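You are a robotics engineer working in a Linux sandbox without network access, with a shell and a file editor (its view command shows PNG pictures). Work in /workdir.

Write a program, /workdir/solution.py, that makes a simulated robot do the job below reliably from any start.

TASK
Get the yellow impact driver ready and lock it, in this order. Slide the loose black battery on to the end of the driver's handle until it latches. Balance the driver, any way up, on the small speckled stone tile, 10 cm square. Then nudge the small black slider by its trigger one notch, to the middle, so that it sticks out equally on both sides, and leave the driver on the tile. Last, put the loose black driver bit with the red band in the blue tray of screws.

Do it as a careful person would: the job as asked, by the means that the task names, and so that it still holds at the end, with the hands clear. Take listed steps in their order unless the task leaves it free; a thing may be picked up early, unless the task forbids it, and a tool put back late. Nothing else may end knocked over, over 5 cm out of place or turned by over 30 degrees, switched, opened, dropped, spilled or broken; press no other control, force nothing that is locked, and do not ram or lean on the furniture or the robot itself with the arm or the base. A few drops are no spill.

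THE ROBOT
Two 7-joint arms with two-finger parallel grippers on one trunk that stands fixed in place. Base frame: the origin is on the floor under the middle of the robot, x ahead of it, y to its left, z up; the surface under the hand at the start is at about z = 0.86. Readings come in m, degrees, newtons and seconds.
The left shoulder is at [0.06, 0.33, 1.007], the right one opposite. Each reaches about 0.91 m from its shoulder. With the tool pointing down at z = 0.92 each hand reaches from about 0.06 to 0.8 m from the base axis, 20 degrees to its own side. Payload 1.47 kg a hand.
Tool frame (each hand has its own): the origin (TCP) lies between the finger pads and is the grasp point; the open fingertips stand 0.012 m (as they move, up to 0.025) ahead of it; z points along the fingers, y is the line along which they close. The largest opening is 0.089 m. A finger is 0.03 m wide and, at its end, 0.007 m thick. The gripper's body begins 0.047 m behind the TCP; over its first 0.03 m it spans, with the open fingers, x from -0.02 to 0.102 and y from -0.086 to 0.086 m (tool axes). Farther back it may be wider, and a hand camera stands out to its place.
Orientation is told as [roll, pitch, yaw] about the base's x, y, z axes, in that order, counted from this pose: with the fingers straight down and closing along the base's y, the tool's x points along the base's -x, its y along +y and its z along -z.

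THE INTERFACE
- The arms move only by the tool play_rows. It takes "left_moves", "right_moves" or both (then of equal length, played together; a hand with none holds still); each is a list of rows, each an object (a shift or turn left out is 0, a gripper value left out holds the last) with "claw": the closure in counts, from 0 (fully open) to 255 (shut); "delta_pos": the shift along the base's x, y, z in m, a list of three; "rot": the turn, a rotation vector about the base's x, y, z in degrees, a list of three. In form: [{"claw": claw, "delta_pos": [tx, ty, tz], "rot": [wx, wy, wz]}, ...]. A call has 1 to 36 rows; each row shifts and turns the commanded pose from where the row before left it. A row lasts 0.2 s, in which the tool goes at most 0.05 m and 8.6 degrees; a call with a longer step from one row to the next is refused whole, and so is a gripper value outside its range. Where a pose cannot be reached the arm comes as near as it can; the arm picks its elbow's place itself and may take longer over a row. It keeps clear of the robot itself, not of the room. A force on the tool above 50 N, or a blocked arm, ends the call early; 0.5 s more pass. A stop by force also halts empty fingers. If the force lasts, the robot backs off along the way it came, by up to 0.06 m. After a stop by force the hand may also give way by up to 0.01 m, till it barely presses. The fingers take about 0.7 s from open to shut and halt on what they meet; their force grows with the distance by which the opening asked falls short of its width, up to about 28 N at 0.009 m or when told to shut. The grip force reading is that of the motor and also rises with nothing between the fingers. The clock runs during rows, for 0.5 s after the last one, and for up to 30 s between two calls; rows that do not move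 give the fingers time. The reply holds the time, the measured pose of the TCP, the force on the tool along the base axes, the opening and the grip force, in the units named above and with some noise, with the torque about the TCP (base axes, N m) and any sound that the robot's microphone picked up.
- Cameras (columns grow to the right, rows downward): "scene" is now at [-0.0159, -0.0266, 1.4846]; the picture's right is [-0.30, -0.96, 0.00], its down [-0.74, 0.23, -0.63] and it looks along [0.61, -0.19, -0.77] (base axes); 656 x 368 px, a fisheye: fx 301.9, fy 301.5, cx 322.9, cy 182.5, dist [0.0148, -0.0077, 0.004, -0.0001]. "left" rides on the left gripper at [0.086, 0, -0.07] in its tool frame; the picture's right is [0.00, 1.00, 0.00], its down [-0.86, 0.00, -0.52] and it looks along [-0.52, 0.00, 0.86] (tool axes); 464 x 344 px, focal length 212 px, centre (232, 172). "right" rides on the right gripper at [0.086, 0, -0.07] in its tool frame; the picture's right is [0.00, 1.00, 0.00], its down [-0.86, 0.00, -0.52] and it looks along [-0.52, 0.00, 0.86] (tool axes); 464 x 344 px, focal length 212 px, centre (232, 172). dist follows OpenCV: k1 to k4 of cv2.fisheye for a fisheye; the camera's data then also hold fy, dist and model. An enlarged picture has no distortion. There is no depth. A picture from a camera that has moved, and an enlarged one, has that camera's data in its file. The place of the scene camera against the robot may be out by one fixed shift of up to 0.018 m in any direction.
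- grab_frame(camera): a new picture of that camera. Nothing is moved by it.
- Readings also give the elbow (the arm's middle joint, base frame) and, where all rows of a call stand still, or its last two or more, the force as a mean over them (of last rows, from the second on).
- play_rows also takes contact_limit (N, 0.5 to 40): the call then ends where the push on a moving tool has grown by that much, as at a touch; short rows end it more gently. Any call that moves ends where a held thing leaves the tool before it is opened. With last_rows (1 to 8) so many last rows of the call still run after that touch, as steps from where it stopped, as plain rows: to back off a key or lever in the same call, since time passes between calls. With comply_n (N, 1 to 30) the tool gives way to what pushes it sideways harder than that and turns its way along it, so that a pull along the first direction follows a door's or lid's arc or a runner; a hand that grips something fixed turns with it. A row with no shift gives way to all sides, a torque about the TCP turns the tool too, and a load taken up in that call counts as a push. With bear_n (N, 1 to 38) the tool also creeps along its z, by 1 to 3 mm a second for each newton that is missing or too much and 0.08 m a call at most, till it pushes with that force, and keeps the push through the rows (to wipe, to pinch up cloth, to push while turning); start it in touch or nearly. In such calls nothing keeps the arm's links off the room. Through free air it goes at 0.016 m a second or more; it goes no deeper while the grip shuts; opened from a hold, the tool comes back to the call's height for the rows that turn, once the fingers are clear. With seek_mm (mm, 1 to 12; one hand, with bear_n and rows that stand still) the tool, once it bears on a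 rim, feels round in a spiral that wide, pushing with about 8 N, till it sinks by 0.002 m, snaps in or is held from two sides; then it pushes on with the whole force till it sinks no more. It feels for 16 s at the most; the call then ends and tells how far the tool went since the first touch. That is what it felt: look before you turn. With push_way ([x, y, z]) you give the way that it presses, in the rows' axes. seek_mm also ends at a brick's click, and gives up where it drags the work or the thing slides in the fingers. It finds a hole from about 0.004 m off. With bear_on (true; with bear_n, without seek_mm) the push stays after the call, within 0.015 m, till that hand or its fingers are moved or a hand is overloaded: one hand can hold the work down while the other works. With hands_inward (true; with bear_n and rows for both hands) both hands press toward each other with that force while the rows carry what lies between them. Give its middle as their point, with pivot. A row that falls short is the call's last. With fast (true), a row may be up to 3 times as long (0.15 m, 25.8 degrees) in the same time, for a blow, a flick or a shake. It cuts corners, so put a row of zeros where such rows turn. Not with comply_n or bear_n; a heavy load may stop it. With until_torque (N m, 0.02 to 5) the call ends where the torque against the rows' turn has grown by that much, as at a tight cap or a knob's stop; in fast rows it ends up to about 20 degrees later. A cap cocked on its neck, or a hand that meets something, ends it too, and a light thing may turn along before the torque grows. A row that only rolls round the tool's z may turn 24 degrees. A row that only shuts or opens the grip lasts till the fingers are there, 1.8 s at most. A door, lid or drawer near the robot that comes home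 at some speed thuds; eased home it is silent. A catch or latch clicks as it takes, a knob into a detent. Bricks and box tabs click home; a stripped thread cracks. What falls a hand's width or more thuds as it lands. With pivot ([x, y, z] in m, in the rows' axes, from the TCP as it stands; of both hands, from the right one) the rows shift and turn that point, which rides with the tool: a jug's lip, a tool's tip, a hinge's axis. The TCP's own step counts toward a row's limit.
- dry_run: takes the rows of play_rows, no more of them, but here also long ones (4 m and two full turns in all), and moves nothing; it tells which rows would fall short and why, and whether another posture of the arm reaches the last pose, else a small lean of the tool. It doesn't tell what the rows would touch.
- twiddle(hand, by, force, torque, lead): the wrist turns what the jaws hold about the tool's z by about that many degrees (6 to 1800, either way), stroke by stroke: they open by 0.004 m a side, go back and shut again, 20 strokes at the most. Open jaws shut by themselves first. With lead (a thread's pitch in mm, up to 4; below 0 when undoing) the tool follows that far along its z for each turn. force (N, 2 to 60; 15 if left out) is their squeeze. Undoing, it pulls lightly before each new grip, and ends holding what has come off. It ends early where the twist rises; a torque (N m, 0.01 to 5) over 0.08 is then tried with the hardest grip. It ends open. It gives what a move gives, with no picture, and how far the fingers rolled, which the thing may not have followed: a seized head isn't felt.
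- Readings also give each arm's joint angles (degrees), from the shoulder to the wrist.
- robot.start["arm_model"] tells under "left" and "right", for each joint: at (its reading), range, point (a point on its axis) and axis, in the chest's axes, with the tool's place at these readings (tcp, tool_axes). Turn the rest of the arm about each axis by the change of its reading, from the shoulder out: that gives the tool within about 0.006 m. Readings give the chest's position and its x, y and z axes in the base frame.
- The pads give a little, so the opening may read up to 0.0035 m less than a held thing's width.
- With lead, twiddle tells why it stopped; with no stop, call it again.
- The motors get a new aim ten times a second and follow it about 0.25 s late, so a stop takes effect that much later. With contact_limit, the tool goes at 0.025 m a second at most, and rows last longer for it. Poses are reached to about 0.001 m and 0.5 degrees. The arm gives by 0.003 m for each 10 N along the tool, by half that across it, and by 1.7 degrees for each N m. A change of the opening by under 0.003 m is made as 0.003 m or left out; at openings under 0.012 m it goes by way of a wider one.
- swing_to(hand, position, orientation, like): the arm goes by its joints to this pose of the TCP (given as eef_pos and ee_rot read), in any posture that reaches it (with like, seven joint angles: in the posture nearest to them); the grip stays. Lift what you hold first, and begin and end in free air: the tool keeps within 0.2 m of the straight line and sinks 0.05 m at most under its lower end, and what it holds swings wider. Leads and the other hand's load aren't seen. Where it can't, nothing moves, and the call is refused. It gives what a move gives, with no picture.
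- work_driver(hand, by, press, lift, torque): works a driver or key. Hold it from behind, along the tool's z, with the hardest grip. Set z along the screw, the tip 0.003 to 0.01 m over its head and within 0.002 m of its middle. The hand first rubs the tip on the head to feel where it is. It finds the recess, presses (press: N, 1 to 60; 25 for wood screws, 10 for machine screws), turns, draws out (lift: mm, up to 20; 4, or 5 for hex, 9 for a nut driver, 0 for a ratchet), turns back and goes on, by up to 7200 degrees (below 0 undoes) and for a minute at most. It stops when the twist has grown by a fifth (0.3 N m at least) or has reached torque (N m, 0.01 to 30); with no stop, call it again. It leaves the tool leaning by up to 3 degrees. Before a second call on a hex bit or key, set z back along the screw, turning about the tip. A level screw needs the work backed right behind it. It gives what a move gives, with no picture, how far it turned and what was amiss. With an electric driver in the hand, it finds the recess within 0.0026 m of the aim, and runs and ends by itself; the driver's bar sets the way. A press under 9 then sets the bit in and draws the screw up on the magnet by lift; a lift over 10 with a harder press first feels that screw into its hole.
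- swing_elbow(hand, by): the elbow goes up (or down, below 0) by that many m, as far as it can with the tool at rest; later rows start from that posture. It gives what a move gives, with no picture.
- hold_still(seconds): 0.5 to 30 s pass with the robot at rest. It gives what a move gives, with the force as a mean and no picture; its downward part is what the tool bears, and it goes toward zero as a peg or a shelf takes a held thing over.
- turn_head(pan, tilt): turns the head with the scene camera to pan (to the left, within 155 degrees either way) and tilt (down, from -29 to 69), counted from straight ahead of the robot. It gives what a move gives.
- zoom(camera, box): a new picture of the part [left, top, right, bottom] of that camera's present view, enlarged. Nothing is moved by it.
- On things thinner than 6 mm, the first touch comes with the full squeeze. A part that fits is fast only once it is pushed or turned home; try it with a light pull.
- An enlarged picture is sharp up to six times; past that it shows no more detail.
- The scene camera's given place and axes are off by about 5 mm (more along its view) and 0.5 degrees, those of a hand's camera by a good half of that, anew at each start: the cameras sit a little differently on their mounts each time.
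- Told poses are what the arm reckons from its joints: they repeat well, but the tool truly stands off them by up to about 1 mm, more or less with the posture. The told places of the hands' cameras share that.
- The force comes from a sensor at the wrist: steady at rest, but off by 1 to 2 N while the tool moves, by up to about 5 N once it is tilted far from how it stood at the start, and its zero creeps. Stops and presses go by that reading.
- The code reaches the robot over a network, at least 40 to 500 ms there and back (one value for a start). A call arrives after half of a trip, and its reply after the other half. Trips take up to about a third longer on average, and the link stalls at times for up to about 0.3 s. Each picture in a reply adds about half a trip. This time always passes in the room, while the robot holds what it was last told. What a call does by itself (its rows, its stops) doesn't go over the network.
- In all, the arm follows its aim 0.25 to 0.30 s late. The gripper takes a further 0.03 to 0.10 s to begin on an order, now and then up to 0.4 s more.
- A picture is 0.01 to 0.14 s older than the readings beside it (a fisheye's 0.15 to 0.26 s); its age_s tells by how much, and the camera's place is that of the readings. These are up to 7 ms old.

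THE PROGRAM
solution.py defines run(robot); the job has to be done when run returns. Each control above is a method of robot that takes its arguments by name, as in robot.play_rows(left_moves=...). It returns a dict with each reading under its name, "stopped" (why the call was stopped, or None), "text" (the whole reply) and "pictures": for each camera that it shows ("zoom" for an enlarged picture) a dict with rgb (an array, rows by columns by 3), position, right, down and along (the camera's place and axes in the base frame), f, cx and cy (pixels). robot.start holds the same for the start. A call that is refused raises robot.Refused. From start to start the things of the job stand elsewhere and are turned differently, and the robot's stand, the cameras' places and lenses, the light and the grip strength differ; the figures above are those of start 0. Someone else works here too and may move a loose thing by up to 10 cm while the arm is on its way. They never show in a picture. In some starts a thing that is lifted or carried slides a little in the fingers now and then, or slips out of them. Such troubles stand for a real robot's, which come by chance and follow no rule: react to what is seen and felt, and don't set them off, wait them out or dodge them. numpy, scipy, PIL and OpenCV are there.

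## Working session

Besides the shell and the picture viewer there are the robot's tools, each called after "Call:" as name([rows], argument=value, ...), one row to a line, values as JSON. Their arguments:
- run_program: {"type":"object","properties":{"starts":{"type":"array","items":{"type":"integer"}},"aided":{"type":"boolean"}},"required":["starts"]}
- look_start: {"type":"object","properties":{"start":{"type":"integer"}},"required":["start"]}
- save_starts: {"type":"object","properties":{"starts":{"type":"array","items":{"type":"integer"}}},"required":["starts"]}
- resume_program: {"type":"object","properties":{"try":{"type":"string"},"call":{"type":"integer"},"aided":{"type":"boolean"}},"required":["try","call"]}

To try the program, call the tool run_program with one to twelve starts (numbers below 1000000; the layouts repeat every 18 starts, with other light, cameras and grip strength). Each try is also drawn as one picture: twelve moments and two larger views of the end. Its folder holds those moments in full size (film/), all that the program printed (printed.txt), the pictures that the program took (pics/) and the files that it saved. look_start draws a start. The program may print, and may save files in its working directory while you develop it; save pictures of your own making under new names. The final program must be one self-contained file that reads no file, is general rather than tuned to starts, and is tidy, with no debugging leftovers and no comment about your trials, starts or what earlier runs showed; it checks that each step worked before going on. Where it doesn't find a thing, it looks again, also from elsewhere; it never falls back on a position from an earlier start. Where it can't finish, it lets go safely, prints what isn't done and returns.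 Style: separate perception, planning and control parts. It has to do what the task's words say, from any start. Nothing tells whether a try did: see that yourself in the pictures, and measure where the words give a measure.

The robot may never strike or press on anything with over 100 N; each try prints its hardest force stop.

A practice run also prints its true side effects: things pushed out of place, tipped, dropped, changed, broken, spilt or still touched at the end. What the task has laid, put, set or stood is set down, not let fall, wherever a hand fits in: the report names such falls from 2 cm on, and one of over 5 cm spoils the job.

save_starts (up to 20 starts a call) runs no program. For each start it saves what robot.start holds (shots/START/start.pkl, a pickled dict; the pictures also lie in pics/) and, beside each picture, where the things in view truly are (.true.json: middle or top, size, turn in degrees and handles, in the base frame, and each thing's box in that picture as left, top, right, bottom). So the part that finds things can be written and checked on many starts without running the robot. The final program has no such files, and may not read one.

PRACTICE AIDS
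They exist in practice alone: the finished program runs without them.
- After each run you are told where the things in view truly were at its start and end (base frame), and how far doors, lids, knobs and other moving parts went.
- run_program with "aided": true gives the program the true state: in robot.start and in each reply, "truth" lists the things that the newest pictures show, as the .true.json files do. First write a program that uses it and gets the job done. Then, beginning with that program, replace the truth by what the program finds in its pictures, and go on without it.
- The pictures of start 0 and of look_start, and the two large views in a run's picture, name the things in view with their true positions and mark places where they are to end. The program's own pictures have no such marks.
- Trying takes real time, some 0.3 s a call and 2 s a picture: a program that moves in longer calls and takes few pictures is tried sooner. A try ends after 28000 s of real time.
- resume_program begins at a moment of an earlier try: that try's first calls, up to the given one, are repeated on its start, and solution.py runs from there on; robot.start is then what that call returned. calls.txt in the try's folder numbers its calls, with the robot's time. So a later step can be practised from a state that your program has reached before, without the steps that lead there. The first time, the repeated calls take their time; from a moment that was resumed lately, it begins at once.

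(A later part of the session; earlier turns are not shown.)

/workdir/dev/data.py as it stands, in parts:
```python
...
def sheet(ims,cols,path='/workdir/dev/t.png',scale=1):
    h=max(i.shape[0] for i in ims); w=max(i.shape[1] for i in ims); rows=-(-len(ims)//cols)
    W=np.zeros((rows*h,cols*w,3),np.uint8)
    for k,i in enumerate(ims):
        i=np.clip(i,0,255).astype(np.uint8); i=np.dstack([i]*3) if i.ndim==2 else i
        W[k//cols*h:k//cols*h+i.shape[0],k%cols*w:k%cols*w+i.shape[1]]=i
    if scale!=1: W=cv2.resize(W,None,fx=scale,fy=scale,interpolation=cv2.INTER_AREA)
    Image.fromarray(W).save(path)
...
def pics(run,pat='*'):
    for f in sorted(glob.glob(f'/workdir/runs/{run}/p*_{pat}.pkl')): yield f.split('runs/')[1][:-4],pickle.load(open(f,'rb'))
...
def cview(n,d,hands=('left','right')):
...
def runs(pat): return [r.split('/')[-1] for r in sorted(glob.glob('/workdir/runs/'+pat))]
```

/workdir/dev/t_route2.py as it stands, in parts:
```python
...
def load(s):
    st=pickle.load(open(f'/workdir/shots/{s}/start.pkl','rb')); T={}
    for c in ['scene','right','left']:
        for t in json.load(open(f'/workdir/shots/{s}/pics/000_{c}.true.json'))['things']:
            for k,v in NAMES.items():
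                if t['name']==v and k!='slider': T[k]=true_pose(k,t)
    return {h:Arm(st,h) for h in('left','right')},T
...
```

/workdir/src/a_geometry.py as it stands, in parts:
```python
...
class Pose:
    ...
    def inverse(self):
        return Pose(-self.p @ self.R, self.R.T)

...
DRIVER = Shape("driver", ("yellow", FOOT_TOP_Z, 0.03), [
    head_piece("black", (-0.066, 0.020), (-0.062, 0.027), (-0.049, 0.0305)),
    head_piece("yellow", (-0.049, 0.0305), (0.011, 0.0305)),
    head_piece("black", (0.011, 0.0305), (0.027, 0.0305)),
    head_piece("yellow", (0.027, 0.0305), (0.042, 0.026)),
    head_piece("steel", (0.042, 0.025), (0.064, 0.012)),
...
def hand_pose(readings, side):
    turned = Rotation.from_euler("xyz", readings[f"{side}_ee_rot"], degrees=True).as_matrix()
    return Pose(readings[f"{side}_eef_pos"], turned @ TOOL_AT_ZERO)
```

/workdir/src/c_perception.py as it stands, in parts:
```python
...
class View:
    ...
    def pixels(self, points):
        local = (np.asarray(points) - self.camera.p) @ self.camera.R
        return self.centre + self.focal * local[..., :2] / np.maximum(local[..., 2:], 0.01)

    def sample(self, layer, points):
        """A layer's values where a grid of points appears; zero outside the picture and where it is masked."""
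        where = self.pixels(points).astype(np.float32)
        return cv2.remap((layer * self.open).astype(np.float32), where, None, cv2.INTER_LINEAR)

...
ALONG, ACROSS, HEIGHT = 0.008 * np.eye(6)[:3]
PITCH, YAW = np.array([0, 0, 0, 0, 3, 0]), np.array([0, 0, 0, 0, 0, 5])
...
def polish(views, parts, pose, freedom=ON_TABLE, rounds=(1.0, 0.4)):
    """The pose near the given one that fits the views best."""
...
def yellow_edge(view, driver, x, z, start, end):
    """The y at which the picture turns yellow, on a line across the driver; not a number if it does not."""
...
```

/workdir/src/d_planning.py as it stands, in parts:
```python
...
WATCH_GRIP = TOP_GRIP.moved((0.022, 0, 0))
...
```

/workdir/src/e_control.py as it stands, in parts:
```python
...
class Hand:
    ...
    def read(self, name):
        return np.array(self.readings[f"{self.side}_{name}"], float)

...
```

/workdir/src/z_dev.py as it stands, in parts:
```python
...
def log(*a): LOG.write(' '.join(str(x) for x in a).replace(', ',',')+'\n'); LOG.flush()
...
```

```bash
cd /workdir && ls runs/030_start48/ | head -60; grep -n "slider" runs/030_start48/log.txt | head -30; cat dev/data.py; cat dev/t_sl3.py
```

```text
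calls.txt
film
film.png
log.txt
p001_look_around_scene.pkl
p002_look_around_left.pkl
p003_look_around_right.pkl
p004_look_right.pkl
p005_look_right.pkl
p006_look_left.pkl
p007_look_left.pkl
p008_look_at_foot_left.pkl
p009_slider_view_left.pkl
p010_look_in_hand_left.pkl
p011_look_left.pkl
p012_look_in_hand_left.pkl
p013_look_left.pkl
p014_slider_view_left.pkl
p015_slider_view_left.pkl
p016_slider_view_left.pkl
p017_slider_view_left.pkl
p018_slider_view_left.pkl
p019_slider_view_left.pkl
p020_slider_view_left.pkl
p021_slider_view_left.pkl
p022_slider_view_left.pkl
p023_slider_view_left.pkl
p024_slider_view_left.pkl
p025_slider_view_left.pkl
p026_look_around_scene.pkl
p027_look_around_left.pkl
p028_look_around_right.pkl
p029_look_left.pkl
p030_look_left.pkl
p031_slider_view_left.pkl
p032_slider_view_left.pkl
p033_slider_view_left.pkl
p034_slider_view_left.pkl
p035_slider_view_left.pkl
p036_slider_view_left.pkl
p037_slider_view_left.pkl
p038_slider_view_left.pkl
p039_look_around_scene.pkl
p040_look_around_left.pkl
p041_look_around_right.pkl
p042_look_left.pkl
p043_look_left.pkl
p044_slider_view_left.pkl
p045_slider_view_left.pkl
p046_slider_view_left.pkl
p047_slider_view_left.pkl
p048_slider_view_left.pkl
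p049_slider_view_left.pkl
p050_slider_view_left.pkl
p051_slider_view_left.pkl
p052_slider_view_left.pkl
p053_look_around_scene.pkl
p054_look_around_left.pkl
p055_look_around_right.pkl
p056_look_left.pkl
85:  see#9 slider_side -> -1 [0.89]
115:  see#14 slider_offset -> -0.0040 
116:== nudge_slider -0.0040
121:  see#15 slider_offset -> -0.0039 
123:  see#16 slider_offset -> None 
126:  see#17 slider_offset -> -0.0039 
127:== nudge_slider -0.0039
132:  see#18 slider_offset -> -0.0039 
134:  see#19 slider_offset -> -0.0039 
136:  see#20 slider_offset -> None 
139:  see#21 slider_offset -> -0.0040 
140:== nudge_slider -0.0040
145:  see#22 slider_offset -> -0.0039 
147:  see#23 slider_offset -> None 
150:  see#24 slider_offset -> -0.0053 
151:== nudge_slider -0.0053
156:  see#25 slider_offset -> None 
159:!! the slider does not come to the middle
160:_run_module_as_main _run_code <module> run run centre_slider
183:  see#31 slider_offset -> -0.0050 
184:== nudge_slider -0.0050
189:  see#32 slider_offset -> None 
192:  see#33 slider_offset -> -0.0049 
193:== nudge_slider -0.0049
198:  see#34 slider_offset -> None 
201:  see#35 slider_offset -> -0.0049 
202:== nudge_slider -0.0049
207:  see#36 slider_offset -> None 
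210:  see#37 slider_offset -> -0.0050 
211:== nudge_slider -0.0050
import pickle,glob,json,time,sys
exec(''.join(open('/workdir/src/'+f).read() for f in ['a_geometry.py','c_perception.py','d_planning.py']))
from PIL import Image
NAMES={'driver':'yellow impact driver','battery':'yellow impact driver battery','tile':'black countertop sample','tray':'screw tray','bit':'driver bit','slider':'yellow impact driver direction slider'}
SH={'driver':DRIVER,'battery':BATTERY,'tile':TILE,'tray':TRAY,'bit':BIT}
def true_pose(name,t):
    c=np.array(t['centre']); z=t['foot_top_z'][0]
    if name=='bit': z=c[2]-0.0035
    if name=='driver': z=c[2]-0.088
    if name=='battery': z=c[2]-0.023
    P=upright(c[0],c[1],z,t['yaw'])
    if name=='driver': P=P*Pose((-0.0295,0,0))
    return P
def dumps(pat,runs='*'):
    for f in sorted(glob.glob(f'/workdir/runs/{runs}/d*_{pat}.pkl')): yield f.split('runs/')[1][:-4],pickle.load(open(f,'rb'))
def shot(s):
    st=pickle.load(open(f'/workdir/shots/{s}/start.pkl','rb')); T={}
    for c in ['scene','right','left']:
        for t in json.load(open(f'/workdir/shots/{s}/pics/000_{c}.true.json'))['things']:
            for k,v in NAMES.items():
                if t['name']==v: T[k]=t
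    return st,T
def sheet(ims,cols,path='/workdir/dev/t.png',scale=1):
    h=max(i.shape[0] for i in ims); w=max(i.shape[1] for i in ims); rows=-(-len(ims)//cols)
    W=np.zeros((rows*h,cols*w,3),np.uint8)
    for k,i in enumerate(ims):
        i=np.clip(i,0,255).astype(np.uint8); i=np.dstack([i]*3) if i.ndim==2 else i
        W[k//cols*h:k//cols*h+i.shape[0],k%cols*w:k%cols*w+i.shape[1]]=i
    if scale!=1: W=cv2.resize(W,None,fx=scale,fy=scale,interpolation=cv2.INTER_AREA)
    Image.fromarray(W).save(path)
def outline(rgb,lab,col=(0,255,0)):
    e=(lab!=np.roll(lab,1,0))|(lab!=np.roll(lab,1,1)); o=np.clip(rgb,0,255).astype(np.uint8).copy(); o[e]=col; return o
def full(v,parts,P):
    lab,w=v.paint(v.in_order(parts,P),P); L=np.zeros(v.rgb.shape[:2],np.uint8); L[w]=lab; return L
SYM={'tile':90,'tray':180,'bit':180}
def err(name,P,T):
    d=T.inverse()(P.p)*1000; s=SYM.get(name,360); return np.r_[d[:2],(P.yaw-T.yaw+s/2)%s-s/2]
_G={}
def gain(n,c):
    r=n.split('/')[0]
    if r not in _G:
        d=pickle.load(open(f'/workdir/runs/{r}/d001_survey.pkl','rb')); _G[r]={k:white_balance(d[k]) for k in('scene','left','right')}
    return _G[r][c]
PAL={'table':(200,160,120),'black':(0,0,0),'yellow':(255,220,0),'red':(255,0,0),'blue':(0,60,255),'stone':(170,170,170)}
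def classes(v):
    o=np.zeros(v.rgb.shape,np.float32)+(0,140,0)
    for k in ['table','stone','blue','black','yellow','red']:
        s=v.shares[k][...,None]; o=o*(1-s)+s*np.array(PAL[k])
    o[~v.open]=o[~v.open]*0.5+(127,0,127)
    return o
def mview(n,d,c,key=None):
    v=View(d[key or c],gain(n,c))
    if 'readings' in d:
        for s in('left','right'): v.mask(hand_parts(d['readings'][s+'_width']),hand_pose(d['readings'],s),1)
    return v
def pics(run,pat='*'):
    for f in sorted(glob.glob(f'/workdir/runs/{run}/p*_{pat}.pkl')): yield f.split('runs/')[1][:-4],pickle.load(open(f,'rb'))
def pview(d,hands=('left','right')):
    v=View(d['p'],d['gain'] if d['gain'] is not None else white_balance(d['p']))
    for s in hands: v.mask(hand_parts(d['readings'][s+'_width']),hand_pose(d['readings'],s),1)
    return v
_ME={}
def cview(n,d,hands=('left','right')):
    r=n.split('/')[0]; c=d['camera']; v=pview(d,())
    if c!='scene':
        if (r,c) not in _ME:
            e=pickle.load(open(sorted(glob.glob(f'/workdir/runs/{r}/p*_look_around_{c}.pkl'))[0],'rb'))
            _ME[r,c]=mount_error(View(e['p']),hand_pose(e['readings'],c),e['readings'][c+'_width'])
        v.camera=v.camera.moved(hand_pose(d['readings'],c).R@_ME[r,c])
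    for s in hands: v.mask(hand_parts(d['readings'][s+'_width']),hand_pose(d['readings'],s),1)
    return v
def logged(r,pat):
    for l in open(f'/workdir/runs/{r}/log.txt'):
        if pat in l and '#' in l:
            k=int(l.split('#')[1].split()[0]); f=glob.glob(f'/workdir/runs/{r}/p{k:03d}_*.pkl')[0]
            yield f.split('runs/')[1][:-4],pickle.load(open(f,'rb')),l
def runs(pat): return [r.split('/')[-1] for r in sorted(glob.glob('/workdir/runs/'+pat))]
__name__='x'; exec(open('/workdir/dev/t_sl2.py').read())
END={'022_start18':-0.6,'022_start19':-0.7,'022_start21':-0.4,'022_start24':-0.6,'023_start28':0.9,'023_start29':0.8,'023_start32':0,'023_start20':0,'023_start22':0.4,'023_start23':-0.2}
for r,end in END.items():
    L=list(pics(r,'slider_offset_left')); print(r[4:],end=' ')
    for i,t in ((0,-4),(1,-4),(2,-4),(len(L)-2,end),(len(L)-1,end)):
        n,d=L[i]; k=int(n.split('/')[1][1:4]); v=pview(d); G=guess_for(r,k)
        P=polish([v],DRIVER.parts,G,(ALONG,ACROSS,HEIGHT,YAW),rounds=(0.5,0.2))
        if i==0: print(['%.1f'%(1000*slider_end(v,P,q)) for q in(-1,1)],end=' ')
        else: print('| %.1f: %.1f %.1f'%(t,*[1000*q*slider_excess(v,P,q) for q in(-1,1)]),end=' ')
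    print()
```

```bash
cd /workdir && cat > dev/t_sl4.py <<'E'
exec(open('/workdir/dev/data.py').read())
def guess(d):
    return hand_pose(d['readings'],'left')*WATCH_GRIP.inverse()
ims=[]
for k in (14,15,16,20,24,31):
    f=glob.glob(f'/workdir/runs/030_start48/p{k:03d}_*.pkl')[0]; d=pickle.load(open(f,'rb')); n=f.split('runs/')[1][:-4]
    v=cview(n,d); G=guess(d)
    P=polish([v],DRIVER.parts,G,(ALONG,ACROSS,HEIGHT,YAW),rounds=(0.5,0.2))
    o=np.clip(v.rgb,0,255).astype(np.uint8).copy()
    for side in(-1,1):
        for x,z,a,b in((0.002,0.061,0.0185,0.031),(0,0.085,0.012,0.021),(-0.03,0.035,0.034,0.027)):
            px=v.pixels(P([(x,side*a,z),(x,side*b,z)])); cv2.line(o,tuple(px[0].astype(int)),tuple(px[1].astype(int)),(255,0,255),1)
            print('%.1f'%(1000*yellow_edge(v,P,x,z,side*a,side*b)),end=' ')
        print('|',end=' ')
    print(k,v.rgb.shape,(G.inverse()(P.p)*1000).round(1))
    ims.append(o)
sheet(ims,3)
E
python dev/t_sl4.py
```

```text
-29.5 -17.5 -29.9 | 22.5 17.5 31.7 | 14 (344, 464, 3) [ 0.6 -2.1 -1.4]
nan -17.7 nan | 22.6 17.7 31.7 | 15 (344, 464, 3) [-0.8 -2.1 -2.9]
nan -17.5 nan | 22.8 17.9 nan | 16 (344, 464, 3) [-0.6 -2.3 -2.6]
nan -17.5 nan | 22.8 17.8 nan | 20 (344, 464, 3) [-1.1 -2.4 -2.7]
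-29.6 -17.5 -30.0 | 22.7 17.8 nan | 24 (344, 464, 3) [-0.7 -2.5 -2.4]
-28.5 -17.2 -28.7 | 21.7 16.9 nan | 31 (344, 464, 3) [ 3.8 -1.5  5.9]
```

View /workdir/dev/t.png

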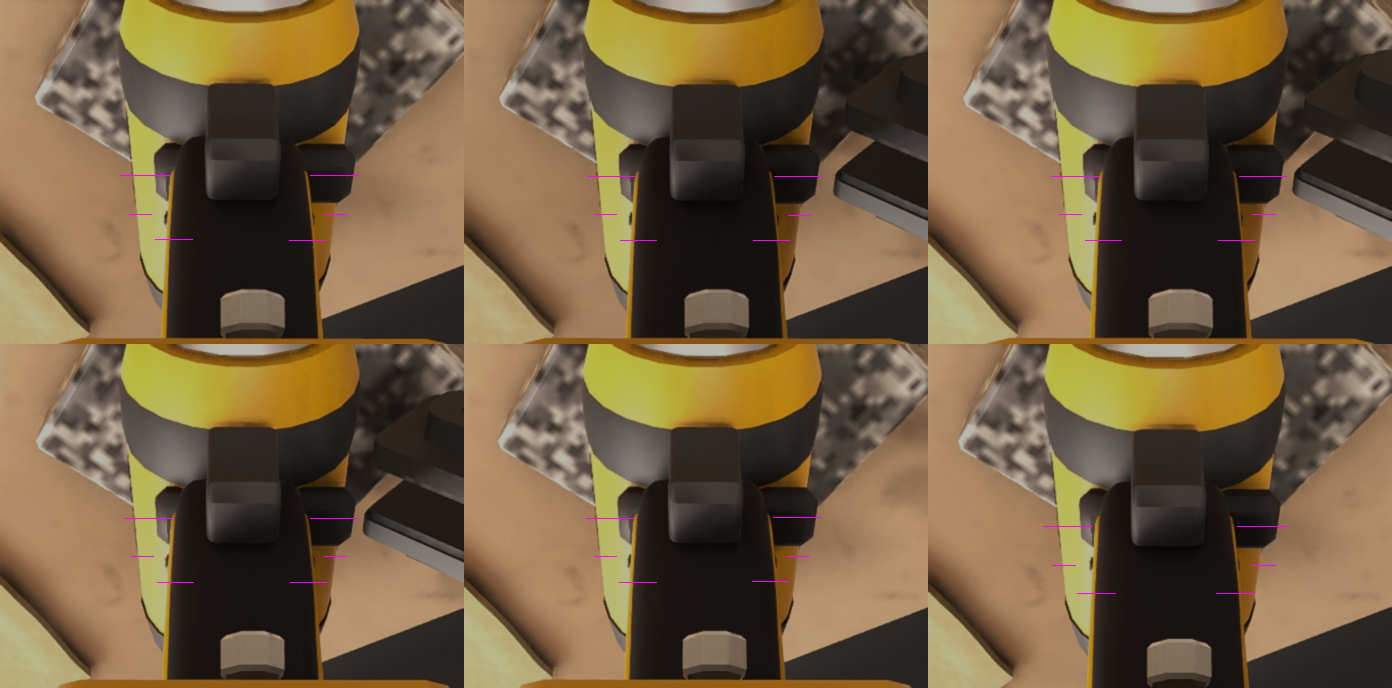

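```bash
cd /workdir && cat > dev/t_sl5.py <<'E'
exec(open('/workdir/dev/data.py').read())
LINES=((0.002,0.061,0.0185,0.031),(0,0.085,0.012,0.021),(-0.03,0.035,0.034,0.027))
out=[]
for r in runs('02[5-9]_*')+runs('03*'):
    for n,d in pics(r,'slider_view_left'):
        try: v=cview(n,d)
        except Exception as e: print(n,e); break
        G=hand_pose(d['readings'],'left')*WATCH_GRIP.inverse()
        P=polish([v],DRIVER.parts,G,(ALONG,ACROSS,HEIGHT,YAW),rounds=(0.5,0.2))
        prof={}
        for side in(-1,1):
            for i,(x,z,a,b) in enumerate(LINES):
                across=np.linspace(side*a,side*b,250); pts=P([[(x+dx,y,z) for y in across] for dx in(-0.001,0,0.001)])
                prof[side,i]=(across,np.stack([v.sample(v.rgb[...,c],pts).mean(0) for c in range(3)],1))
        out.append((n,prof,G.inverse()*P))
pickle.dump([(n,p,(P.p,P.R)) for n,p,P in out],open('/workdir/dev/slider_profiles.pkl','wb')); print(len(out))
E
time python dev/t_sl5.py
```

```text
473
real	1m49.537s
user	1m48.493s
sys	0m0.594s
```

```bash
cd /workdir && cat > dev/t_sl6.py <<'E'
import pickle,numpy as np,collections
D=pickle.load(open('/workdir/dev/slider_profiles.pkl','rb'))
def edge(across,y):
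    dk=y[:y.argmax()+1].argmin(); c=y.max()-y[dk]
    return across[dk+np.argmax(y[dk:]>(y[dk]+y.max())/2)],c
CH={'A':(0.5,0.5,-1),'B':(-0.7,1.4,-0.7),'C':(-0.4,1.2,-0.8)}
R=collections.defaultdict(list)
for n,p,P in D: R[n.split('/')[0]].append(p)
for r,L in R.items():
    s=r[4:].replace('start','')+' '
    for side in(1,-1):
        for k,w in CH.items():
            e=np.array([edge(p[side,2][0],p[side,2][1]@w) for p in L[1:] or L]); h=np.array([edge(p[side,1][0],p[side,1][1]@CH['A']) for p in L[1:] or L])
            g=1000*side*(e[:,0]-h[:,0])
            s+=' %s%3d %.1f±%.1f'%(k,e[:,1].min(),np.median(g),g.std())
        s+=' h%3d |'%h[:,1].min()
    print(s)
E
python dev/t_sl6.py
```

```text
25  A125 12.5±0.1 B 63 12.5±0.1 C 81 12.5±0.1 h157 | A 23 13.7±0.1 B 14 12.4±0.2 C 16 13.0±0.2 h 69 |
26  A 91 13.1±0.1 B 60 13.1±0.1 C 70 13.1±0.1 h125 | A  8 13.2±0.1 B  5 11.6±0.4 C  3 12.6±0.2 h 70 |
40  A 99 13.3±0.2 B 69 13.3±0.2 C 79 13.3±0.2 h143 | A  4 12.7±0.5 B  4 11.4±0.3 C  4 11.7±0.4 h 54 |
46  A 76 13.0±0.1 B 57 13.0±0.1 C 63 13.0±0.1 h116 | A 26 12.4±0.1 B  4 12.0±0.5 C  9 12.4±0.1 h 75 |
47  A 84 12.7±0.2 B 52 12.7±0.2 C 62 12.7±0.2 h113 | A 11 13.8±0.3 B  5 11.9±0.6 C  6 12.7±0.3 h 66 |
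50  A 76 13.5±0.1 B 43 13.5±0.1 C 53 13.5±0.1 h114 | A 30 12.6±0.2 B  6 12.6±0.2 C 13 12.6±0.2 h 94 |
27  A 45 13.8±0.1 B 38 13.8±0.1 C 40 13.8±0.1 h 80 | A 27 12.9±0.4 B  6 12.4±0.4 C 12 12.8±0.3 h 62 |
30  A114 12.9±0.1 B 70 12.9±0.1 C 83 12.9±0.1 h154 | A 10 12.5±0.2 B 10 11.9±0.2 C 11 12.1±0.2 h 69 |
31  A 89 11.9±0.0 B 40 11.8±0.0 C 54 11.8±0.0 h125 | A 15 13.4±0.2 B  9 13.0±0.2 C 11 13.2±0.2 h 70 |
33  A 98 13.7±0.1 B 49 13.7±0.1 C 64 13.7±0.1 h139 | A 53 12.9±0.1 B 10 12.4±0.2 C 22 12.7±0.1 h 57 |
34  A 97 12.5±0.1 B 55 12.5±0.1 C 68 12.5±0.1 h139 | A  8 13.9±0.4 B  7 11.6±0.4 C  8 12.0±0.5 h 68 |
35  A 90 18.1±0.0 B 20 17.8±0.0 C 35 17.8±0.0 h  0 | A 78 17.8±0.0 B 39 17.8±0.0 C 51 17.8±0.0 h  0 |
35  A 97 12.9±0.0 B 50 12.9±0.0 C 64 12.9±0.0 h135 | A  8 12.5±0.1 B  6 11.4±0.4 C  7 12.1±0.3 h 69 |
36  A 95 13.9±0.1 B 39 13.8±0.1 C 55 13.8±0.1 h133 | A 14 11.6±0.2 B  9 11.4±0.2 C 10 11.5±0.1 h 67 |
37  A 96 12.7±0.2 B 42 12.6±0.2 C 58 12.6±0.2 h133 | A 10 13.4±0.4 B 10 11.9±0.3 C 10 12.1±0.4 h 66 |
38  A103 12.6±0.1 B 44 12.5±0.1 C 60 12.5±0.1 h127 | A 30 14.1±0.1 B  6 13.3±0.1 C 11 13.8±0.1 h 69 |
39  A100 12.0±0.0 B 53 12.0±0.0 C 67 12.0±0.0 h138 | A  9 13.4±0.1 B 11 12.7±0.1 C 11 12.9±0.1 h 71 |
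41  A 85 12.5±0.1 B 49 12.5±0.1 C 60 12.5±0.1 h130 | A 32 14.0±0.1 B  8 11.8±0.6 C 14 13.6±0.1 h 68 |
42  A110 12.4±0.1 B 55 12.3±0.1 C 72 12.4±0.1 h147 | A 14 14.3±0.1 B 13 12.4±0.4 C 13 13.0±0.4 h 69 |
43  A130 12.6±0.2 B 68 12.6±0.2 C 86 12.6±0.2 h158 | A 27 13.7±0.2 B 13 12.2±0.3 C 17 13.0±0.1 h 71 |
44  A108 13.3±0.1 B 66 13.3±0.1 C 79 13.3±0.1 h144 | A  6 12.0±0.1 B  6 11.3±0.2 C  5 11.5±0.2 h 59 |
45  A 96 12.1±0.1 B 53 12.0±0.1 C 66 12.0±0.1 h136 | A 25 13.3±0.1 B 11 12.4±0.3 C 15 13.0±0.2 h 68 |
48  A  7 13.9±0.3 B 46 14.1±0.3 C 37 14.0±0.3 h 97 | A 10 12.2±0.4 B  5 10.9±0.3 C  6 11.5±0.4 h 62 |
49  A 87 12.4±0.2 B 43 12.4±0.2 C 56 12.4±0.2 h123 | A 17 13.3±0.1 B  8 12.8±0.2 C 11 13.0±0.2 h 63 |
51  A 92 13.7±0.1 B 52 13.7±0.1 C 64 13.7±0.1 h127 | A 44 12.8±0.1 B  8 12.2±0.1 C 17 12.6±0.1 h 60 |
52  A 82 12.0±0.1 B 42 12.0±0.1 C 54 12.0±0.1 h121 | A  6 13.6±0.2 B  6 11.9±0.3 C  6 12.2±0.4 h 59 |
53  A 82 12.9±0.1 B 57 12.9±0.1 C 65 12.9±0.1 h120 | A 13 13.7±0.2 B  7 11.7±0.4 C  7 12.8±0.4 h 64 |
54  A 90 12.5±0.0 B 48 12.5±0.0 C 60 12.5±0.0 h123 | A 10 12.9±0.1 B  9 12.5±0.2 C  9 12.7±0.2 h 60 |
56  A100 12.7±0.1 B 56 12.6±0.1 C 69 12.6±0.1 h134 | A 48 14.0±0.1 B  9 13.1±0.2 C 19 13.8±0.1 h 69 |
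60  A 82 12.6±0.1 B 42 12.5±0.1 C 54 12.6±0.1 h116 | A  9 13.4±0.2 B  9 12.0±0.4 C  9 12.3±0.4 h 66 |
64  A 98 12.4±0.0 B 56 12.4±0.1 C 69 12.4±0.1 h141 | A 15 13.0±0.1 B  4 11.1±0.6 C  4 12.7±0.3 h 79 |
65  A 87 13.1±0.1 B 60 13.1±0.1 C 69 13.1±0.1 h121 | A 15 13.6±0.1 B  7 11.6±0.3 C  8 12.9±0.2 h 60 |
68  A 93 12.5±0.1 B 44 12.5±0.1 C 58 12.5±0.1 h136 | A 24 13.9±0.1 B  5 13.4±0.3 C 10 13.8±0.1 h 92 |
71  A 81 13.7±0.1 B 41 13.7±0.1 C 53 13.7±0.1 h121 | A 20 12.8±0.1 B  9 11.5±0.3 C 12 12.3±0.1 h 57 |
```

```bash
cd /workdir && cat > dev/t_sl7.py <<'E'
import pickle,numpy as np,collections
D=pickle.load(open('/workdir/dev/slider_profiles.pkl','rb'))
def old(across,rgb):
    y=rgb@(0.5,0.5,-1); dk=y[:y.argmax()+1].argmin(); c=y.max()-y[dk]
    return across[dk+np.argmax(y[dk:]>(y[dk]+y.max())/2)],c
def new(across,rgb):
    l=np.log(rgb+8); y=l@(-0.5,1.5,-1)
    top=y.argmax(); dk=y[:top+1].argmin()
    ground=rgb[dk]+8; ground=ground/np.linalg.norm(ground)
    w=rgb[top]-rgb[top]@ground*ground
    s=rgb@w/np.linalg.norm(w)
    return across[dk+np.argmax(s[dk:]>(s[dk]+s[top])/2)],s[top]-s[dk]
def new2(across,rgb):
    y=np.log(rgb+40)@(-0.4,1.4,-1); dk=y[:y.argmax()+1].argmin(); c=y.max()-y[dk]
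    return across[dk+np.argmax(y[dk:]>(y[dk]+y.max())/2)],100*c
R=collections.defaultdict(list)
for n,p,P in D: R[n.split('/')[0]].append(p)
for r,L in R.items():
    if len(L)<3: continue
    s=r[4:].replace('start','')+' '
    for f in (old,new,new2):
        tot=0
        for side in(1,-1):
            e=np.array([[f(*p[side,i]) for i in range(3)] for p in L[1:]])
            g=1000*side*(e[:,2,0]-e[:,1,0]); ex=15*((e[:,0,0]-e[:,1,0])/(e[:,2,0]-e[:,1,0])-0.618)
            s+=' c%3d %.1f±%.1f'%(e[:,2,1].min(),np.median(g),g.std())+(' x%4.1f'%ex[0] if side>0 else '')+' e%4.1f'%ex[-1]
        s+=' |'
    print(s)
E
python dev/t_sl7.py; grep -h -A12 -i "slider" runs/030_start53/printed.txt | head; ls runs/030_start53 | grep -v pkl
```

```text
25  c125 12.5±0.1 x-4.3 e-0.2 c 23 13.7±0.1 e 0.6 | c 71 12.5±0.1 x-4.3 e-0.1 c 41 13.7±0.1 e-8.3 | c 67 12.8±0.1 x-4.1 e-0.3 c 44 13.1±0.2 e 0.7 |
26  c 91 13.1±0.1 x-4.2 e 0.0 c  8 13.2±0.1 e 0.3 | c 58 13.1±0.1 x-4.1 e 0.1 c 23 13.2±0.1 e 0.3 | c 50 13.3±0.1 x-4.0 e-0.1 c 20 12.8±0.1 e 0.5 |
40  c 99 13.3±0.2 x-4.3 e 0.7 c  4 12.7±0.5 e-0.1 | c 68 13.3±0.2 x-4.3 e 0.7 c 23 12.9±0.2 e-0.3 | c 66 13.4±0.2 x-4.1 e 0.6 c 19 12.2±0.1 e 0.2 |
46  c 76 13.0±0.1 x-4.3 e 0.2 c 26 12.4±0.1 e-0.4 | c 51 13.0±0.1 x-4.2 e 0.3 c 36 12.4±0.1 e-0.4 | c 44 13.2±0.1 x-4.1 e 0.2 c 27 12.2±0.1 e-0.3 |
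47  c 84 12.7±0.2 x-4.2 e 0.1 c 11 13.8±0.3 e-0.1 | c 57 12.6±0.2 x-4.1 e 0.1 c 29 13.8±0.3 e-0.2 | c 65 12.8±0.2 x-4.0 e 0.1 c 26 13.0±0.2 e-0.0 |
50  c 76 13.5±0.1 x-4.0 e 0.2 c 30 12.6±0.2 e 0.1 | c 53 13.4±0.1 x-4.0 e 0.3 c 32 12.6±0.2 e-0.0 | c 62 13.4±0.2 x-3.9 e 0.2 c 29 12.4±0.2 e 0.1 |
27  c 45 13.8±0.1 x-4.0 e 0.4 c 27 12.9±0.4 e-0.2 | c 26 13.9±0.1 x-4.0 e 0.4 c 40 12.9±0.1 e-0.2 | c 28 14.0±0.1 x-4.1 e 0.3 c 38 12.5±0.1 e-0.1 |
30  c114 12.9±0.1 x-4.5 e-0.3 c 10 12.5±0.2 e 0.2 | c 77 12.8±0.2 x-4.5 e-0.3 c 28 12.5±0.2 e 0.2 | c 70 13.0±0.2 x-4.2 e-0.3 c 30 12.1±0.2 e 0.3 |
31  c 89 11.9±0.0 x-4.7 e-0.0 c 15 13.4±0.2 e-0.1 | c 62 11.8±0.0 x-4.8 e-0.0 c 25 13.6±0.1 e-0.0 | c 67 11.8±0.0 x-4.7 e-0.1 c 28 13.3±0.1 e-0.0 |
33  c 98 13.7±0.1 x-4.3 e-0.1 c 53 12.9±0.1 e 0.3 | c 70 13.6±0.1 x-4.3 e-0.1 c 45 12.9±0.1 e 0.3 | c 72 13.7±0.1 x-4.2 e-0.2 c 51 12.7±0.1 e 0.4 |
34  c 97 12.5±0.1 x-4.4 e-0.2 c  8 13.9±0.4 e 0.2 | c 66 12.5±0.1 x-4.4 e-0.2 c 26 13.4±0.2 e 0.3 | c 66 12.6±0.1 x-4.2 e-0.3 c 26 12.7±0.2 e 0.4 |
35  c 97 12.9±0.0 x-4.5 e 0.0 c  8 12.5±0.1 e-0.2 | c 65 12.8±0.0 x-4.4 e 0.0 c 25 12.4±0.1 e-0.4 | c 66 12.9±0.1 x-4.2 e 0.0 c 22 12.0±0.1 e-0.2 |
36  c 95 13.9±0.1 x-4.3 e 0.2 c 14 11.6±0.2 e-0.3 | c 67 13.8±0.1 x-4.2 e 0.2 c 25 11.6±0.1 e-0.3 | c 70 13.8±0.1 x-4.1 e 0.2 c 27 11.4±0.1 e-0.2 |
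37  c 96 12.7±0.2 x-4.2 e-0.3 c 10 13.4±0.4 e 0.3 | c 69 12.6±0.2 x-4.2 e-0.2 c 30 13.6±0.3 e-0.0 | c 71 12.6±0.2 x-4.1 e-0.2 c 32 12.6±0.3 e 0.4 |
38  c103 12.6±0.1 x-4.4 e 0.1 c 30 14.1±0.1 e 0.2 | c 80 12.5±0.1 x-4.4 e 0.0 c 28 14.0±0.1 e 0.3 | c 74 12.5±0.1 x-4.3 e 0.1 c 28 13.8±0.1 e 0.3 |
39  c100 12.0±0.0 x-4.7 e-0.1 c  9 13.4±0.1 e 0.0 | c 68 12.0±0.0 x-4.6 e-0.1 c 25 13.4±0.1 e-0.0 | c 69 12.1±0.0 x-4.5 e-0.1 c 29 12.9±0.1 e 0.1 |
41  c 85 12.5±0.1 x-4.2 e-0.1 c 32 14.0±0.1 e 0.2 | c 59 12.5±0.1 x-4.2 e-0.0 c 38 13.9±0.1 e-8.3 | c 65 12.5±0.1 x-4.0 e-0.1 c 38 13.3±0.1 e 0.5 |
42  c110 12.4±0.1 x-4.1 e 0.1 c 14 14.3±0.1 e 0.2 | c 72 12.3±0.1 x-4.1 e 0.2 c 37 14.1±0.1 e-8.5 | c 73 12.4±0.1 x-3.8 e 0.2 c 40 13.3±0.2 e 0.4 |
43  c130 12.6±0.2 x-4.3 e-0.0 c 27 13.7±0.2 e 0.1 | c 72 12.6±0.2 x-4.3 e 0.0 c 41 13.6±0.2 e-8.5 | c 72 12.9±0.2 x-4.2 e-0.1 c 45 13.0±0.1 e 0.4 |
44  c108 13.3±0.1 x-4.3 e-0.1 c  6 12.0±0.1 e-0.1 | c 73 13.3±0.1 x-4.3 e-0.1 c 24 11.9±0.1 e-0.2 | c 67 13.4±0.1 x-4.0 e-0.1 c 21 11.7±0.1 e-0.0 |
45  c 96 12.1±0.1 x-4.7 e 1.2 c 25 13.3±0.1 e-0.6 | c 64 12.0±0.1 x-4.7 e 1.3 c 40 13.3±0.1 e-0.5 | c 65 12.1±0.1 x-4.6 e 1.4 c 41 12.8±0.1 e-0.4 |
48  c  7 13.9±0.3 x-4.0 e-4.1 c 10 12.2±0.4 e 5.2 | c 30 14.1±0.3 x-4.0 e-4.2 c 27 12.2±0.4 e 5.1 | c 19 14.2±0.3 x-4.0 e-4.2 c 24 11.8±0.3 e 5.4 |
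49  c 87 12.4±0.2 x-4.5 e-0.1 c 17 13.3±0.1 e 0.4 | c 59 12.4±0.2 x-4.5 e 0.0 c 24 13.3±0.2 e-8.1 | c 66 12.4±0.2 x-4.3 e-0.1 c 29 13.0±0.1 e 0.5 |
51  c 92 13.7±0.1 x-4.2 e-0.1 c 44 12.8±0.1 e 0.4 | c 64 13.7±0.1 x-4.1 e-0.1 c 40 12.8±0.1 e 0.2 | c 65 13.8±0.1 x-3.9 e-0.1 c 41 12.5±0.1 e 0.4 |
52  c 82 12.0±0.1 x-4.6 e 1.0 c  6 13.6±0.2 e-0.8 | c 59 12.0±0.1 x-4.6 e 1.0 c 25 13.5±0.1 e-0.8 | c 66 12.0±0.1 x-4.5 e 1.0 c 25 12.7±0.1 e-0.6 |
53  c 82 12.9±0.1 x-4.3 e-0.2 c 13 13.7±0.2 e 0.5 | c 51 12.9±0.1 x-4.3 e-0.2 c 25 13.6±0.2 e-8.1 | c 50 13.1±0.1 x-4.2 e-0.3 c 25 13.0±0.1 e 0.7 |
54  c 90 12.5±0.0 x-4.4 e 0.2 c 10 12.9±0.1 e 0.0 | c 61 12.4±0.0 x-4.4 e 0.2 c 24 12.9±0.1 e-0.0 | c 65 12.5±0.0 x-4.2 e 0.2 c 27 12.6±0.1 e-0.1 |
56  c100 12.7±0.1 x-4.4 e 0.4 c 48 14.0±0.1 e-0.3 | c 66 12.6±0.1 x-4.4 e 0.3 c 41 14.1±0.1 e-0.3 | c 66 12.8±0.1 x-4.2 e 0.4 c 43 13.8±0.1 e-0.2 |
60  c 82 12.6±0.1 x-4.3 e 0.2 c  9 13.4±0.2 e 0.1 | c 55 12.5±0.1 x-4.3 e 0.2 c 31 13.6±0.1 e 0.1 | c 64 12.6±0.1 x-4.2 e 0.1 c 31 12.8±0.2 e 0.2 |
64  c 98 12.4±0.0 x-4.4 e 0.2 c 15 13.0±0.1 e-0.2 | c 68 12.4±0.1 x-4.4 e 0.2 c 29 13.0±0.1 e-0.2 | c 69 12.3±0.1 x-4.2 e 0.1 c 23 12.5±0.1 e-0.1 |
65  c 87 13.1±0.1 x-4.1 e-0.1 c 15 13.6±0.1 e 0.2 | c 59 13.1±0.1 x-4.1 e-0.1 c 31 13.5±0.1 e 0.2 | c 54 13.3±0.1 x-4.0 e-0.1 c 32 12.9±0.1 e 0.5 |
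68  c 93 12.5±0.1 x-4.3 e 0.0 c 24 13.9±0.1 e 0.2 | c 65 12.4±0.1 x-4.3 e 0.1 c 29 14.0±0.1 e 0.1 | c 65 12.5±0.1 x-4.2 e 0.0 c 26 13.7±0.1 e 0.5 |
71  c 81 13.7±0.1 x-4.3 e-0.3 c 20 12.8±0.1 e 0.6 | c 59 13.6±0.1 x-4.3 e-0.2 c 25 12.6±0.1 e-8.4 | c 64 13.6±0.1 x-4.2 e-0.2 c 30 12.2±0.1 e 0.7 |
The slider is 0.1 mm from the middle.
The bit lies in the tray.
The job is done.
calls.txt
film
film.png
log.txt
pics
printed.txt
solution.py
```

```bash
cd /workdir && cat > dev/t_sl8.py <<'E'
exec(open('/workdir/dev/t_sl7.py').read().split("for r,L in R.items()")[0])
for r,L in R.items():
    s=r[4:].replace('start','')+' '
    for p in L[:4]:
        s+=' '.join('%.1f(%d)'%(1000*abs(e),c) for side in (1,-1) for e,c in [new2(*p[side,0])])+' | '
    print(s)
E
python dev/t_sl8.py; for r in 027_start45 030_start52; do grep -A45 "== nudge_slider" runs/$r/log.txt | cut -c1-130 | awk '/survey/{exit} {print}' | grep -v "^ *[0-9.]* . [fm] " ; done
```

```text
25 21.0(68) 28.5(16) | 22.1(89) 30.0(9) | 22.3(88) 29.5(6) | 22.3(89) 29.3(5) | 
26 21.2(69) 28.6(19) | 22.2(71) 29.2(8) | 22.2(71) 29.1(11) | 22.0(72) 29.2(8) | 
40 22.9(69) 29.1(13) | 21.4(86) 19.1(1) | 21.5(87) 18.5(0) | 21.4(85) 18.5(0) | 
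46 21.4(61) 28.7(19) | 21.3(68) 28.2(11) | 21.3(69) 28.4(11) | 21.3(69) 28.1(10) | 
47 21.0(93) 28.7(17) | 22.3(88) 18.5(0) | 22.4(87) 18.5(0) | 22.4(88) 18.5(0) | 
50 21.4(70) 28.5(13) | 22.4(82) 18.8(0) | 22.4(82) 18.5(0) | 22.2(82) 18.5(0) | 
27 21.7(72) 18.5(0) | 22.6(49) 18.5(0) | 22.3(50) 18.5(0) | 22.4(50) 18.5(0) | 
30 21.1(79) 28.7(16) | 21.5(89) 28.7(10) | 22.5(89) 29.3(9) | 21.4(88) 28.5(8) | 
31 21.5(82) 29.5(14) | 21.2(82) 28.8(10) | 21.2(83) 23.3(3) | 21.1(82) 18.5(0) | 
33 21.0(73) 28.6(15) | 22.6(95) 23.0(2) | 22.7(98) 22.0(4) | 22.8(94) 23.7(4) | 
34 21.0(71) 28.7(15) | 22.0(86) 29.5(8) | 21.8(87) 18.5(0) | 22.1(87) 29.1(5) | 
35 21.1(72) 28.6(17) | 
35 21.1(73) 28.8(17) | 21.3(85) 28.6(7) | 21.3(86) 22.0(7) | 21.3(84) 19.3(6) | 
36 21.2(81) 28.5(14) | 21.6(86) 28.2(11) | 21.6(88) 28.2(9) | 21.6(85) 28.1(7) | 
37 21.0(77) 28.6(15) | 22.0(89) 18.5(0) | 22.1(87) 18.5(0) | 21.5(88) 28.2(5) | 
38 21.0(77) 28.7(14) | 21.9(88) 18.5(0) | 22.4(87) 18.5(0) | 22.1(87) 18.5(0) | 
39 21.0(74) 28.7(15) | 21.2(86) 28.8(10) | 21.2(88) 28.6(11) | 21.3(87) 28.4(8) | 
41 21.2(73) 28.6(14) | 22.1(90) 18.5(0) | 22.3(88) 29.9(11) | 22.1(89) 18.5(0) | 
42 21.9(79) 29.4(15) | 22.3(94) 18.5(0) | 22.1(91) 18.5(0) | 22.0(93) 18.5(0) | 
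43 21.0(72) 28.6(15) | 21.8(94) 18.5(0) | 22.1(94) 29.3(12) | 21.9(95) 18.5(0) | 
44 21.1(74) 28.6(18) | 21.6(85) 28.2(8) | 21.6(85) 26.0(12) | 21.7(84) 23.4(9) | 
45 21.0(74) 28.8(16) | 21.1(86) 28.7(10) | 21.1(84) 28.9(10) | 21.2(85) 28.7(11) | 
48 21.1(69) 29.0(15) | 22.5(54) 29.4(12) | 22.6(56) 18.5(0) | 22.7(51) 18.5(0) | 
49 21.0(71) 28.7(15) | 21.2(86) 28.7(9) | 21.3(85) 28.5(8) | 21.2(84) 28.6(6) | 
51 21.9(71) 29.2(15) | 22.9(87) 18.5(0) | 22.7(88) 19.1(1) | 22.7(87) 18.5(0) | 
52 21.0(73) 28.6(14) | 21.1(86) 18.5(0) | 21.2(85) 18.5(0) | 21.1(85) 18.5(0) | 
53 21.6(70) 18.5(0) | 22.1(71) 18.5(0) | 21.8(72) 18.5(0) | 21.7(70) 18.5(0) | 
54 21.2(76) 28.7(16) | 21.3(83) 28.9(8) | 21.3(84) 28.4(8) | 21.3(81) 19.6(3) | 
56 21.7(72) 29.2(15) | 22.0(86) 18.5(0) | 22.0(85) 18.5(0) | 22.1(86) 18.5(0) | 
60 21.8(73) 29.4(17) | 22.0(86) 29.6(11) | 21.9(85) 29.6(12) | 22.0(86) 29.5(11) | 
64 21.2(84) 28.7(17) | 21.4(89) 28.8(11) | 21.4(88) 28.7(12) | 21.4(86) 28.9(10) | 
65 21.1(82) 28.7(17) | 22.4(78) 18.5(0) | 22.2(78) 18.5(0) | 22.2(78) 18.5(0) | 
68 21.1(78) 28.8(15) | 21.9(87) 18.5(0) | 21.9(88) 18.5(0) | 21.9(86) 18.5(0) | 
71 22.6(66) 28.9(14) | 22.3(84) 29.5(8) | 22.5(83) 29.2(8) | 22.4(83) 29.4(8) | 
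== nudge_slider -0.0048
 188.6 r p p[0.3304,-0.2515,1.219] F[0.0,-0.2,0.1] M[0.03,0.0,0.0] w0.0115  
 199.0 r p p[0.3806,0.1224,0.9771] F[0.1,-0.3,0.3] M[-0.02,0.04,0.03] w0.0115  
 199.8 r p p[0.3825,0.133,0.9717] F[0.0,0.0,0.3] M[-0.04,0.06,0.01] w0.0115  
 200.7 r p p[0.393,0.1531,0.9417] F[0.0,-0.2,0.6] M[-0.03,0.05,0.02] w0.0115  
 202.0 r p p[0.4031,0.1667,0.9422] F[-0.2,0.1,0.3] M[-0.03,0.02,-0.01] w0.0115  
  see#16 slider_offset -> -0.0048 
 205.2 r p p[0.4028,0.1679,0.9426] F[-0.4,0.1,0.3] M[-0.04,0.0,-0.02] w0.0115  
  see#17 slider_offset -> -0.0047 
 207.4 r p p[0.4037,0.169,0.9413] F[-0.3,-0.3,0.2] M[-0.06,0.04,0.01] w0.0115  
  see#18 slider_offset -> -0.0044 
 210.4 r p p[0.4035,0.1697,0.9422] F[0.0,-1.8,0.5] M[-0.06,0.06,0.02] w0.0115  
  see#19 slider_offset -> -0.0038 
 212.7 r p p[0.4043,0.1708,0.9423] F[-0.8,-1.2,0.3] M[-0.04,0.04,0.03] w0.0115  
  see#20 slider_offset -> -0.0024 
 214.8 r p p[0.4045,0.1711,0.9423] F[-0.4,-1.3,0.3] M[-0.04,0.02,0.0] w0.0115  
  see#21 slider_offset -> -0.0020 
 217.1 r p p[0.4047,0.1721,0.9425] F[-0.4,-1.4,0.2] M[-0.06,0.06,0.04] w0.0115  
  see#22 slider_offset -> -0.0008 
 219.3 r p p[0.4045,0.1721,0.9425] F[-1.0,-0.6,0.2] M[-0.04,0.06,0.05] w0.0115  
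  see#23 slider_offset -> -0.0007 
 221.7 r p p[0.4045,0.1721,0.9421] F[0.0,0.0,0.4] M[-0.04,0.04,0.0] w0.0115  
  see#24 slider_offset -> -0.0002 
 223.9 r p p[0.4044,0.1722,0.942] F[0.1,0.2,0.2] M[-0.05,0.05,0.01] w0.0115  
  see#25 slider_offset -> -0.0002 
 226.1 r p p[0.4045,0.172,0.9419] F[0.0,-0.3,0.3] M[-0.07,0.05,0.02] w0.0115  
  see#26 slider_offset -> -0.0004 
 228.4 r p p[0.4055,0.1723,0.9422] F[-0.2,0.2,0.3] M[-0.05,0.03,-0.02] w0.0115  
  see#27 slider_offset -> 0.0012 
 229.5 r p p[0.3929,0.1498,0.9422] F[0.2,0.3,0.5] M[-0.07,0.08,0.02] w0.0115  
 230.5 r p p[0.3829,0.1352,0.971] F[-0.2,0.0,0.3] M[-0.05,0.03,0.0] w0.0115  
  see#28 slider_offset -> 0.0006 
 231.9 l p p[0.4416,0.2156,1.0859] F[-0.2,0.0,0.1] M[-0.01,-0.03,0.0] w0.0807  
 233.3 l p p[0.4416,0.2156,1.0859] F[-0.3,0.1,0.1] M[-0.01,-0.04,0.0] w0.0883  
 234.4 l p p[0.4584,0.2066,1.1372] F[-0.3,0.1,0.1] M[-0.01,-0.05,0.0] w0.0883  
== nudge_slider -0.0045
 229.7 r p p[0.3292,-0.2485,1.2192] F[0.4,-0.2,0.1] M[0.01,0.05,0.01] w0.0117  
 232.8 r p p[0.3593,0.038,0.9713] F[1.6,-0.1,0.3] M[-0.05,0.14,0.14] w0.0117  
 233.8 r p p[0.3686,0.0559,0.9424] F[0.7,-0.1,0.7] M[-0.06,0.09,0.09] w0.0117  
 235.3 r p p[0.3792,0.071,0.9424] F[0.8,0.0,0.1] M[-0.02,0.07,0.09] w0.0117  
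  see#15 slider_offset -> -0.0046 
 239.1 r p p[0.3791,0.0716,0.9422] F[0.7,0.1,0.2] M[-0.04,0.06,0.07] w0.0117  
  see#16 slider_offset -> -0.0045 
 241.7 r p p[0.3795,0.0721,0.9423] F[0.1,-1.4,0.8] M[-0.04,0.08,0.1] w0.0117  
  see#17 slider_offset -> -0.0043 
 244.4 r p p[0.3802,0.073,0.9422] F[0.5,-0.3,-0.2] M[-0.05,0.09,0.11] w0.0117  
  see#18 slider_offset -> -0.0031 
 247.0 r p p[0.3808,0.0739,0.9423] F[-0.2,-1.2,0.5] M[-0.04,0.08,0.11] w0.0117  
  see#19 slider_offset -> -0.0021 
 249.6 r p p[0.381,0.074,0.9423] F[-0.2,-0.8,0.1] M[-0.04,0.07,0.09] w0.0117  
  see#20 slider_offset -> -0.0020 
 252.4 r p p[0.3809,0.0745,0.9424] F[0.5,-1.5,0.3] M[-0.08,0.08,0.09] w0.0117  
  see#21 slider_offset -> -0.0014 
 255.1 r p p[0.3807,0.0748,0.9425] F[0.7,-0.7,0.1] M[-0.07,0.07,0.08] w0.0117  
  see#22 slider_offset -> -0.0012 
 257.7 r p p[0.3812,0.0752,0.9422] F[1.0,0.0,0.3] M[-0.05,0.1,0.11] w0.0117  
  see#23 slider_offset -> 0.0009 
 259.1 r p p[0.3687,0.0535,0.9423] F[0.7,0.1,0.3] M[-0.07,0.09,0.08] w0.0117  
 260.0 r p p[0.3598,0.0384,0.9722] F[0.5,0.2,0.6] M[-0.08,0.07,0.06] w0.0117  
  see#24 slider_offset -> 0.0007 
 262.0 l p p[0.4184,0.1179,1.0864] F[0.1,0.3,-0.1] M[-0.04,0.01,0.03] w0.0803  
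 263.1 l p p[0.4184,0.1179,1.0864] F[0.1,0.1,0.0] M[-0.01,0.0,0.02] w0.0885  
 264.3 l p p[0.4341,0.1083,1.1367] F[0.0,0.0,-0.1] M[0.0,-0.02,0.01] w0.0885  
```

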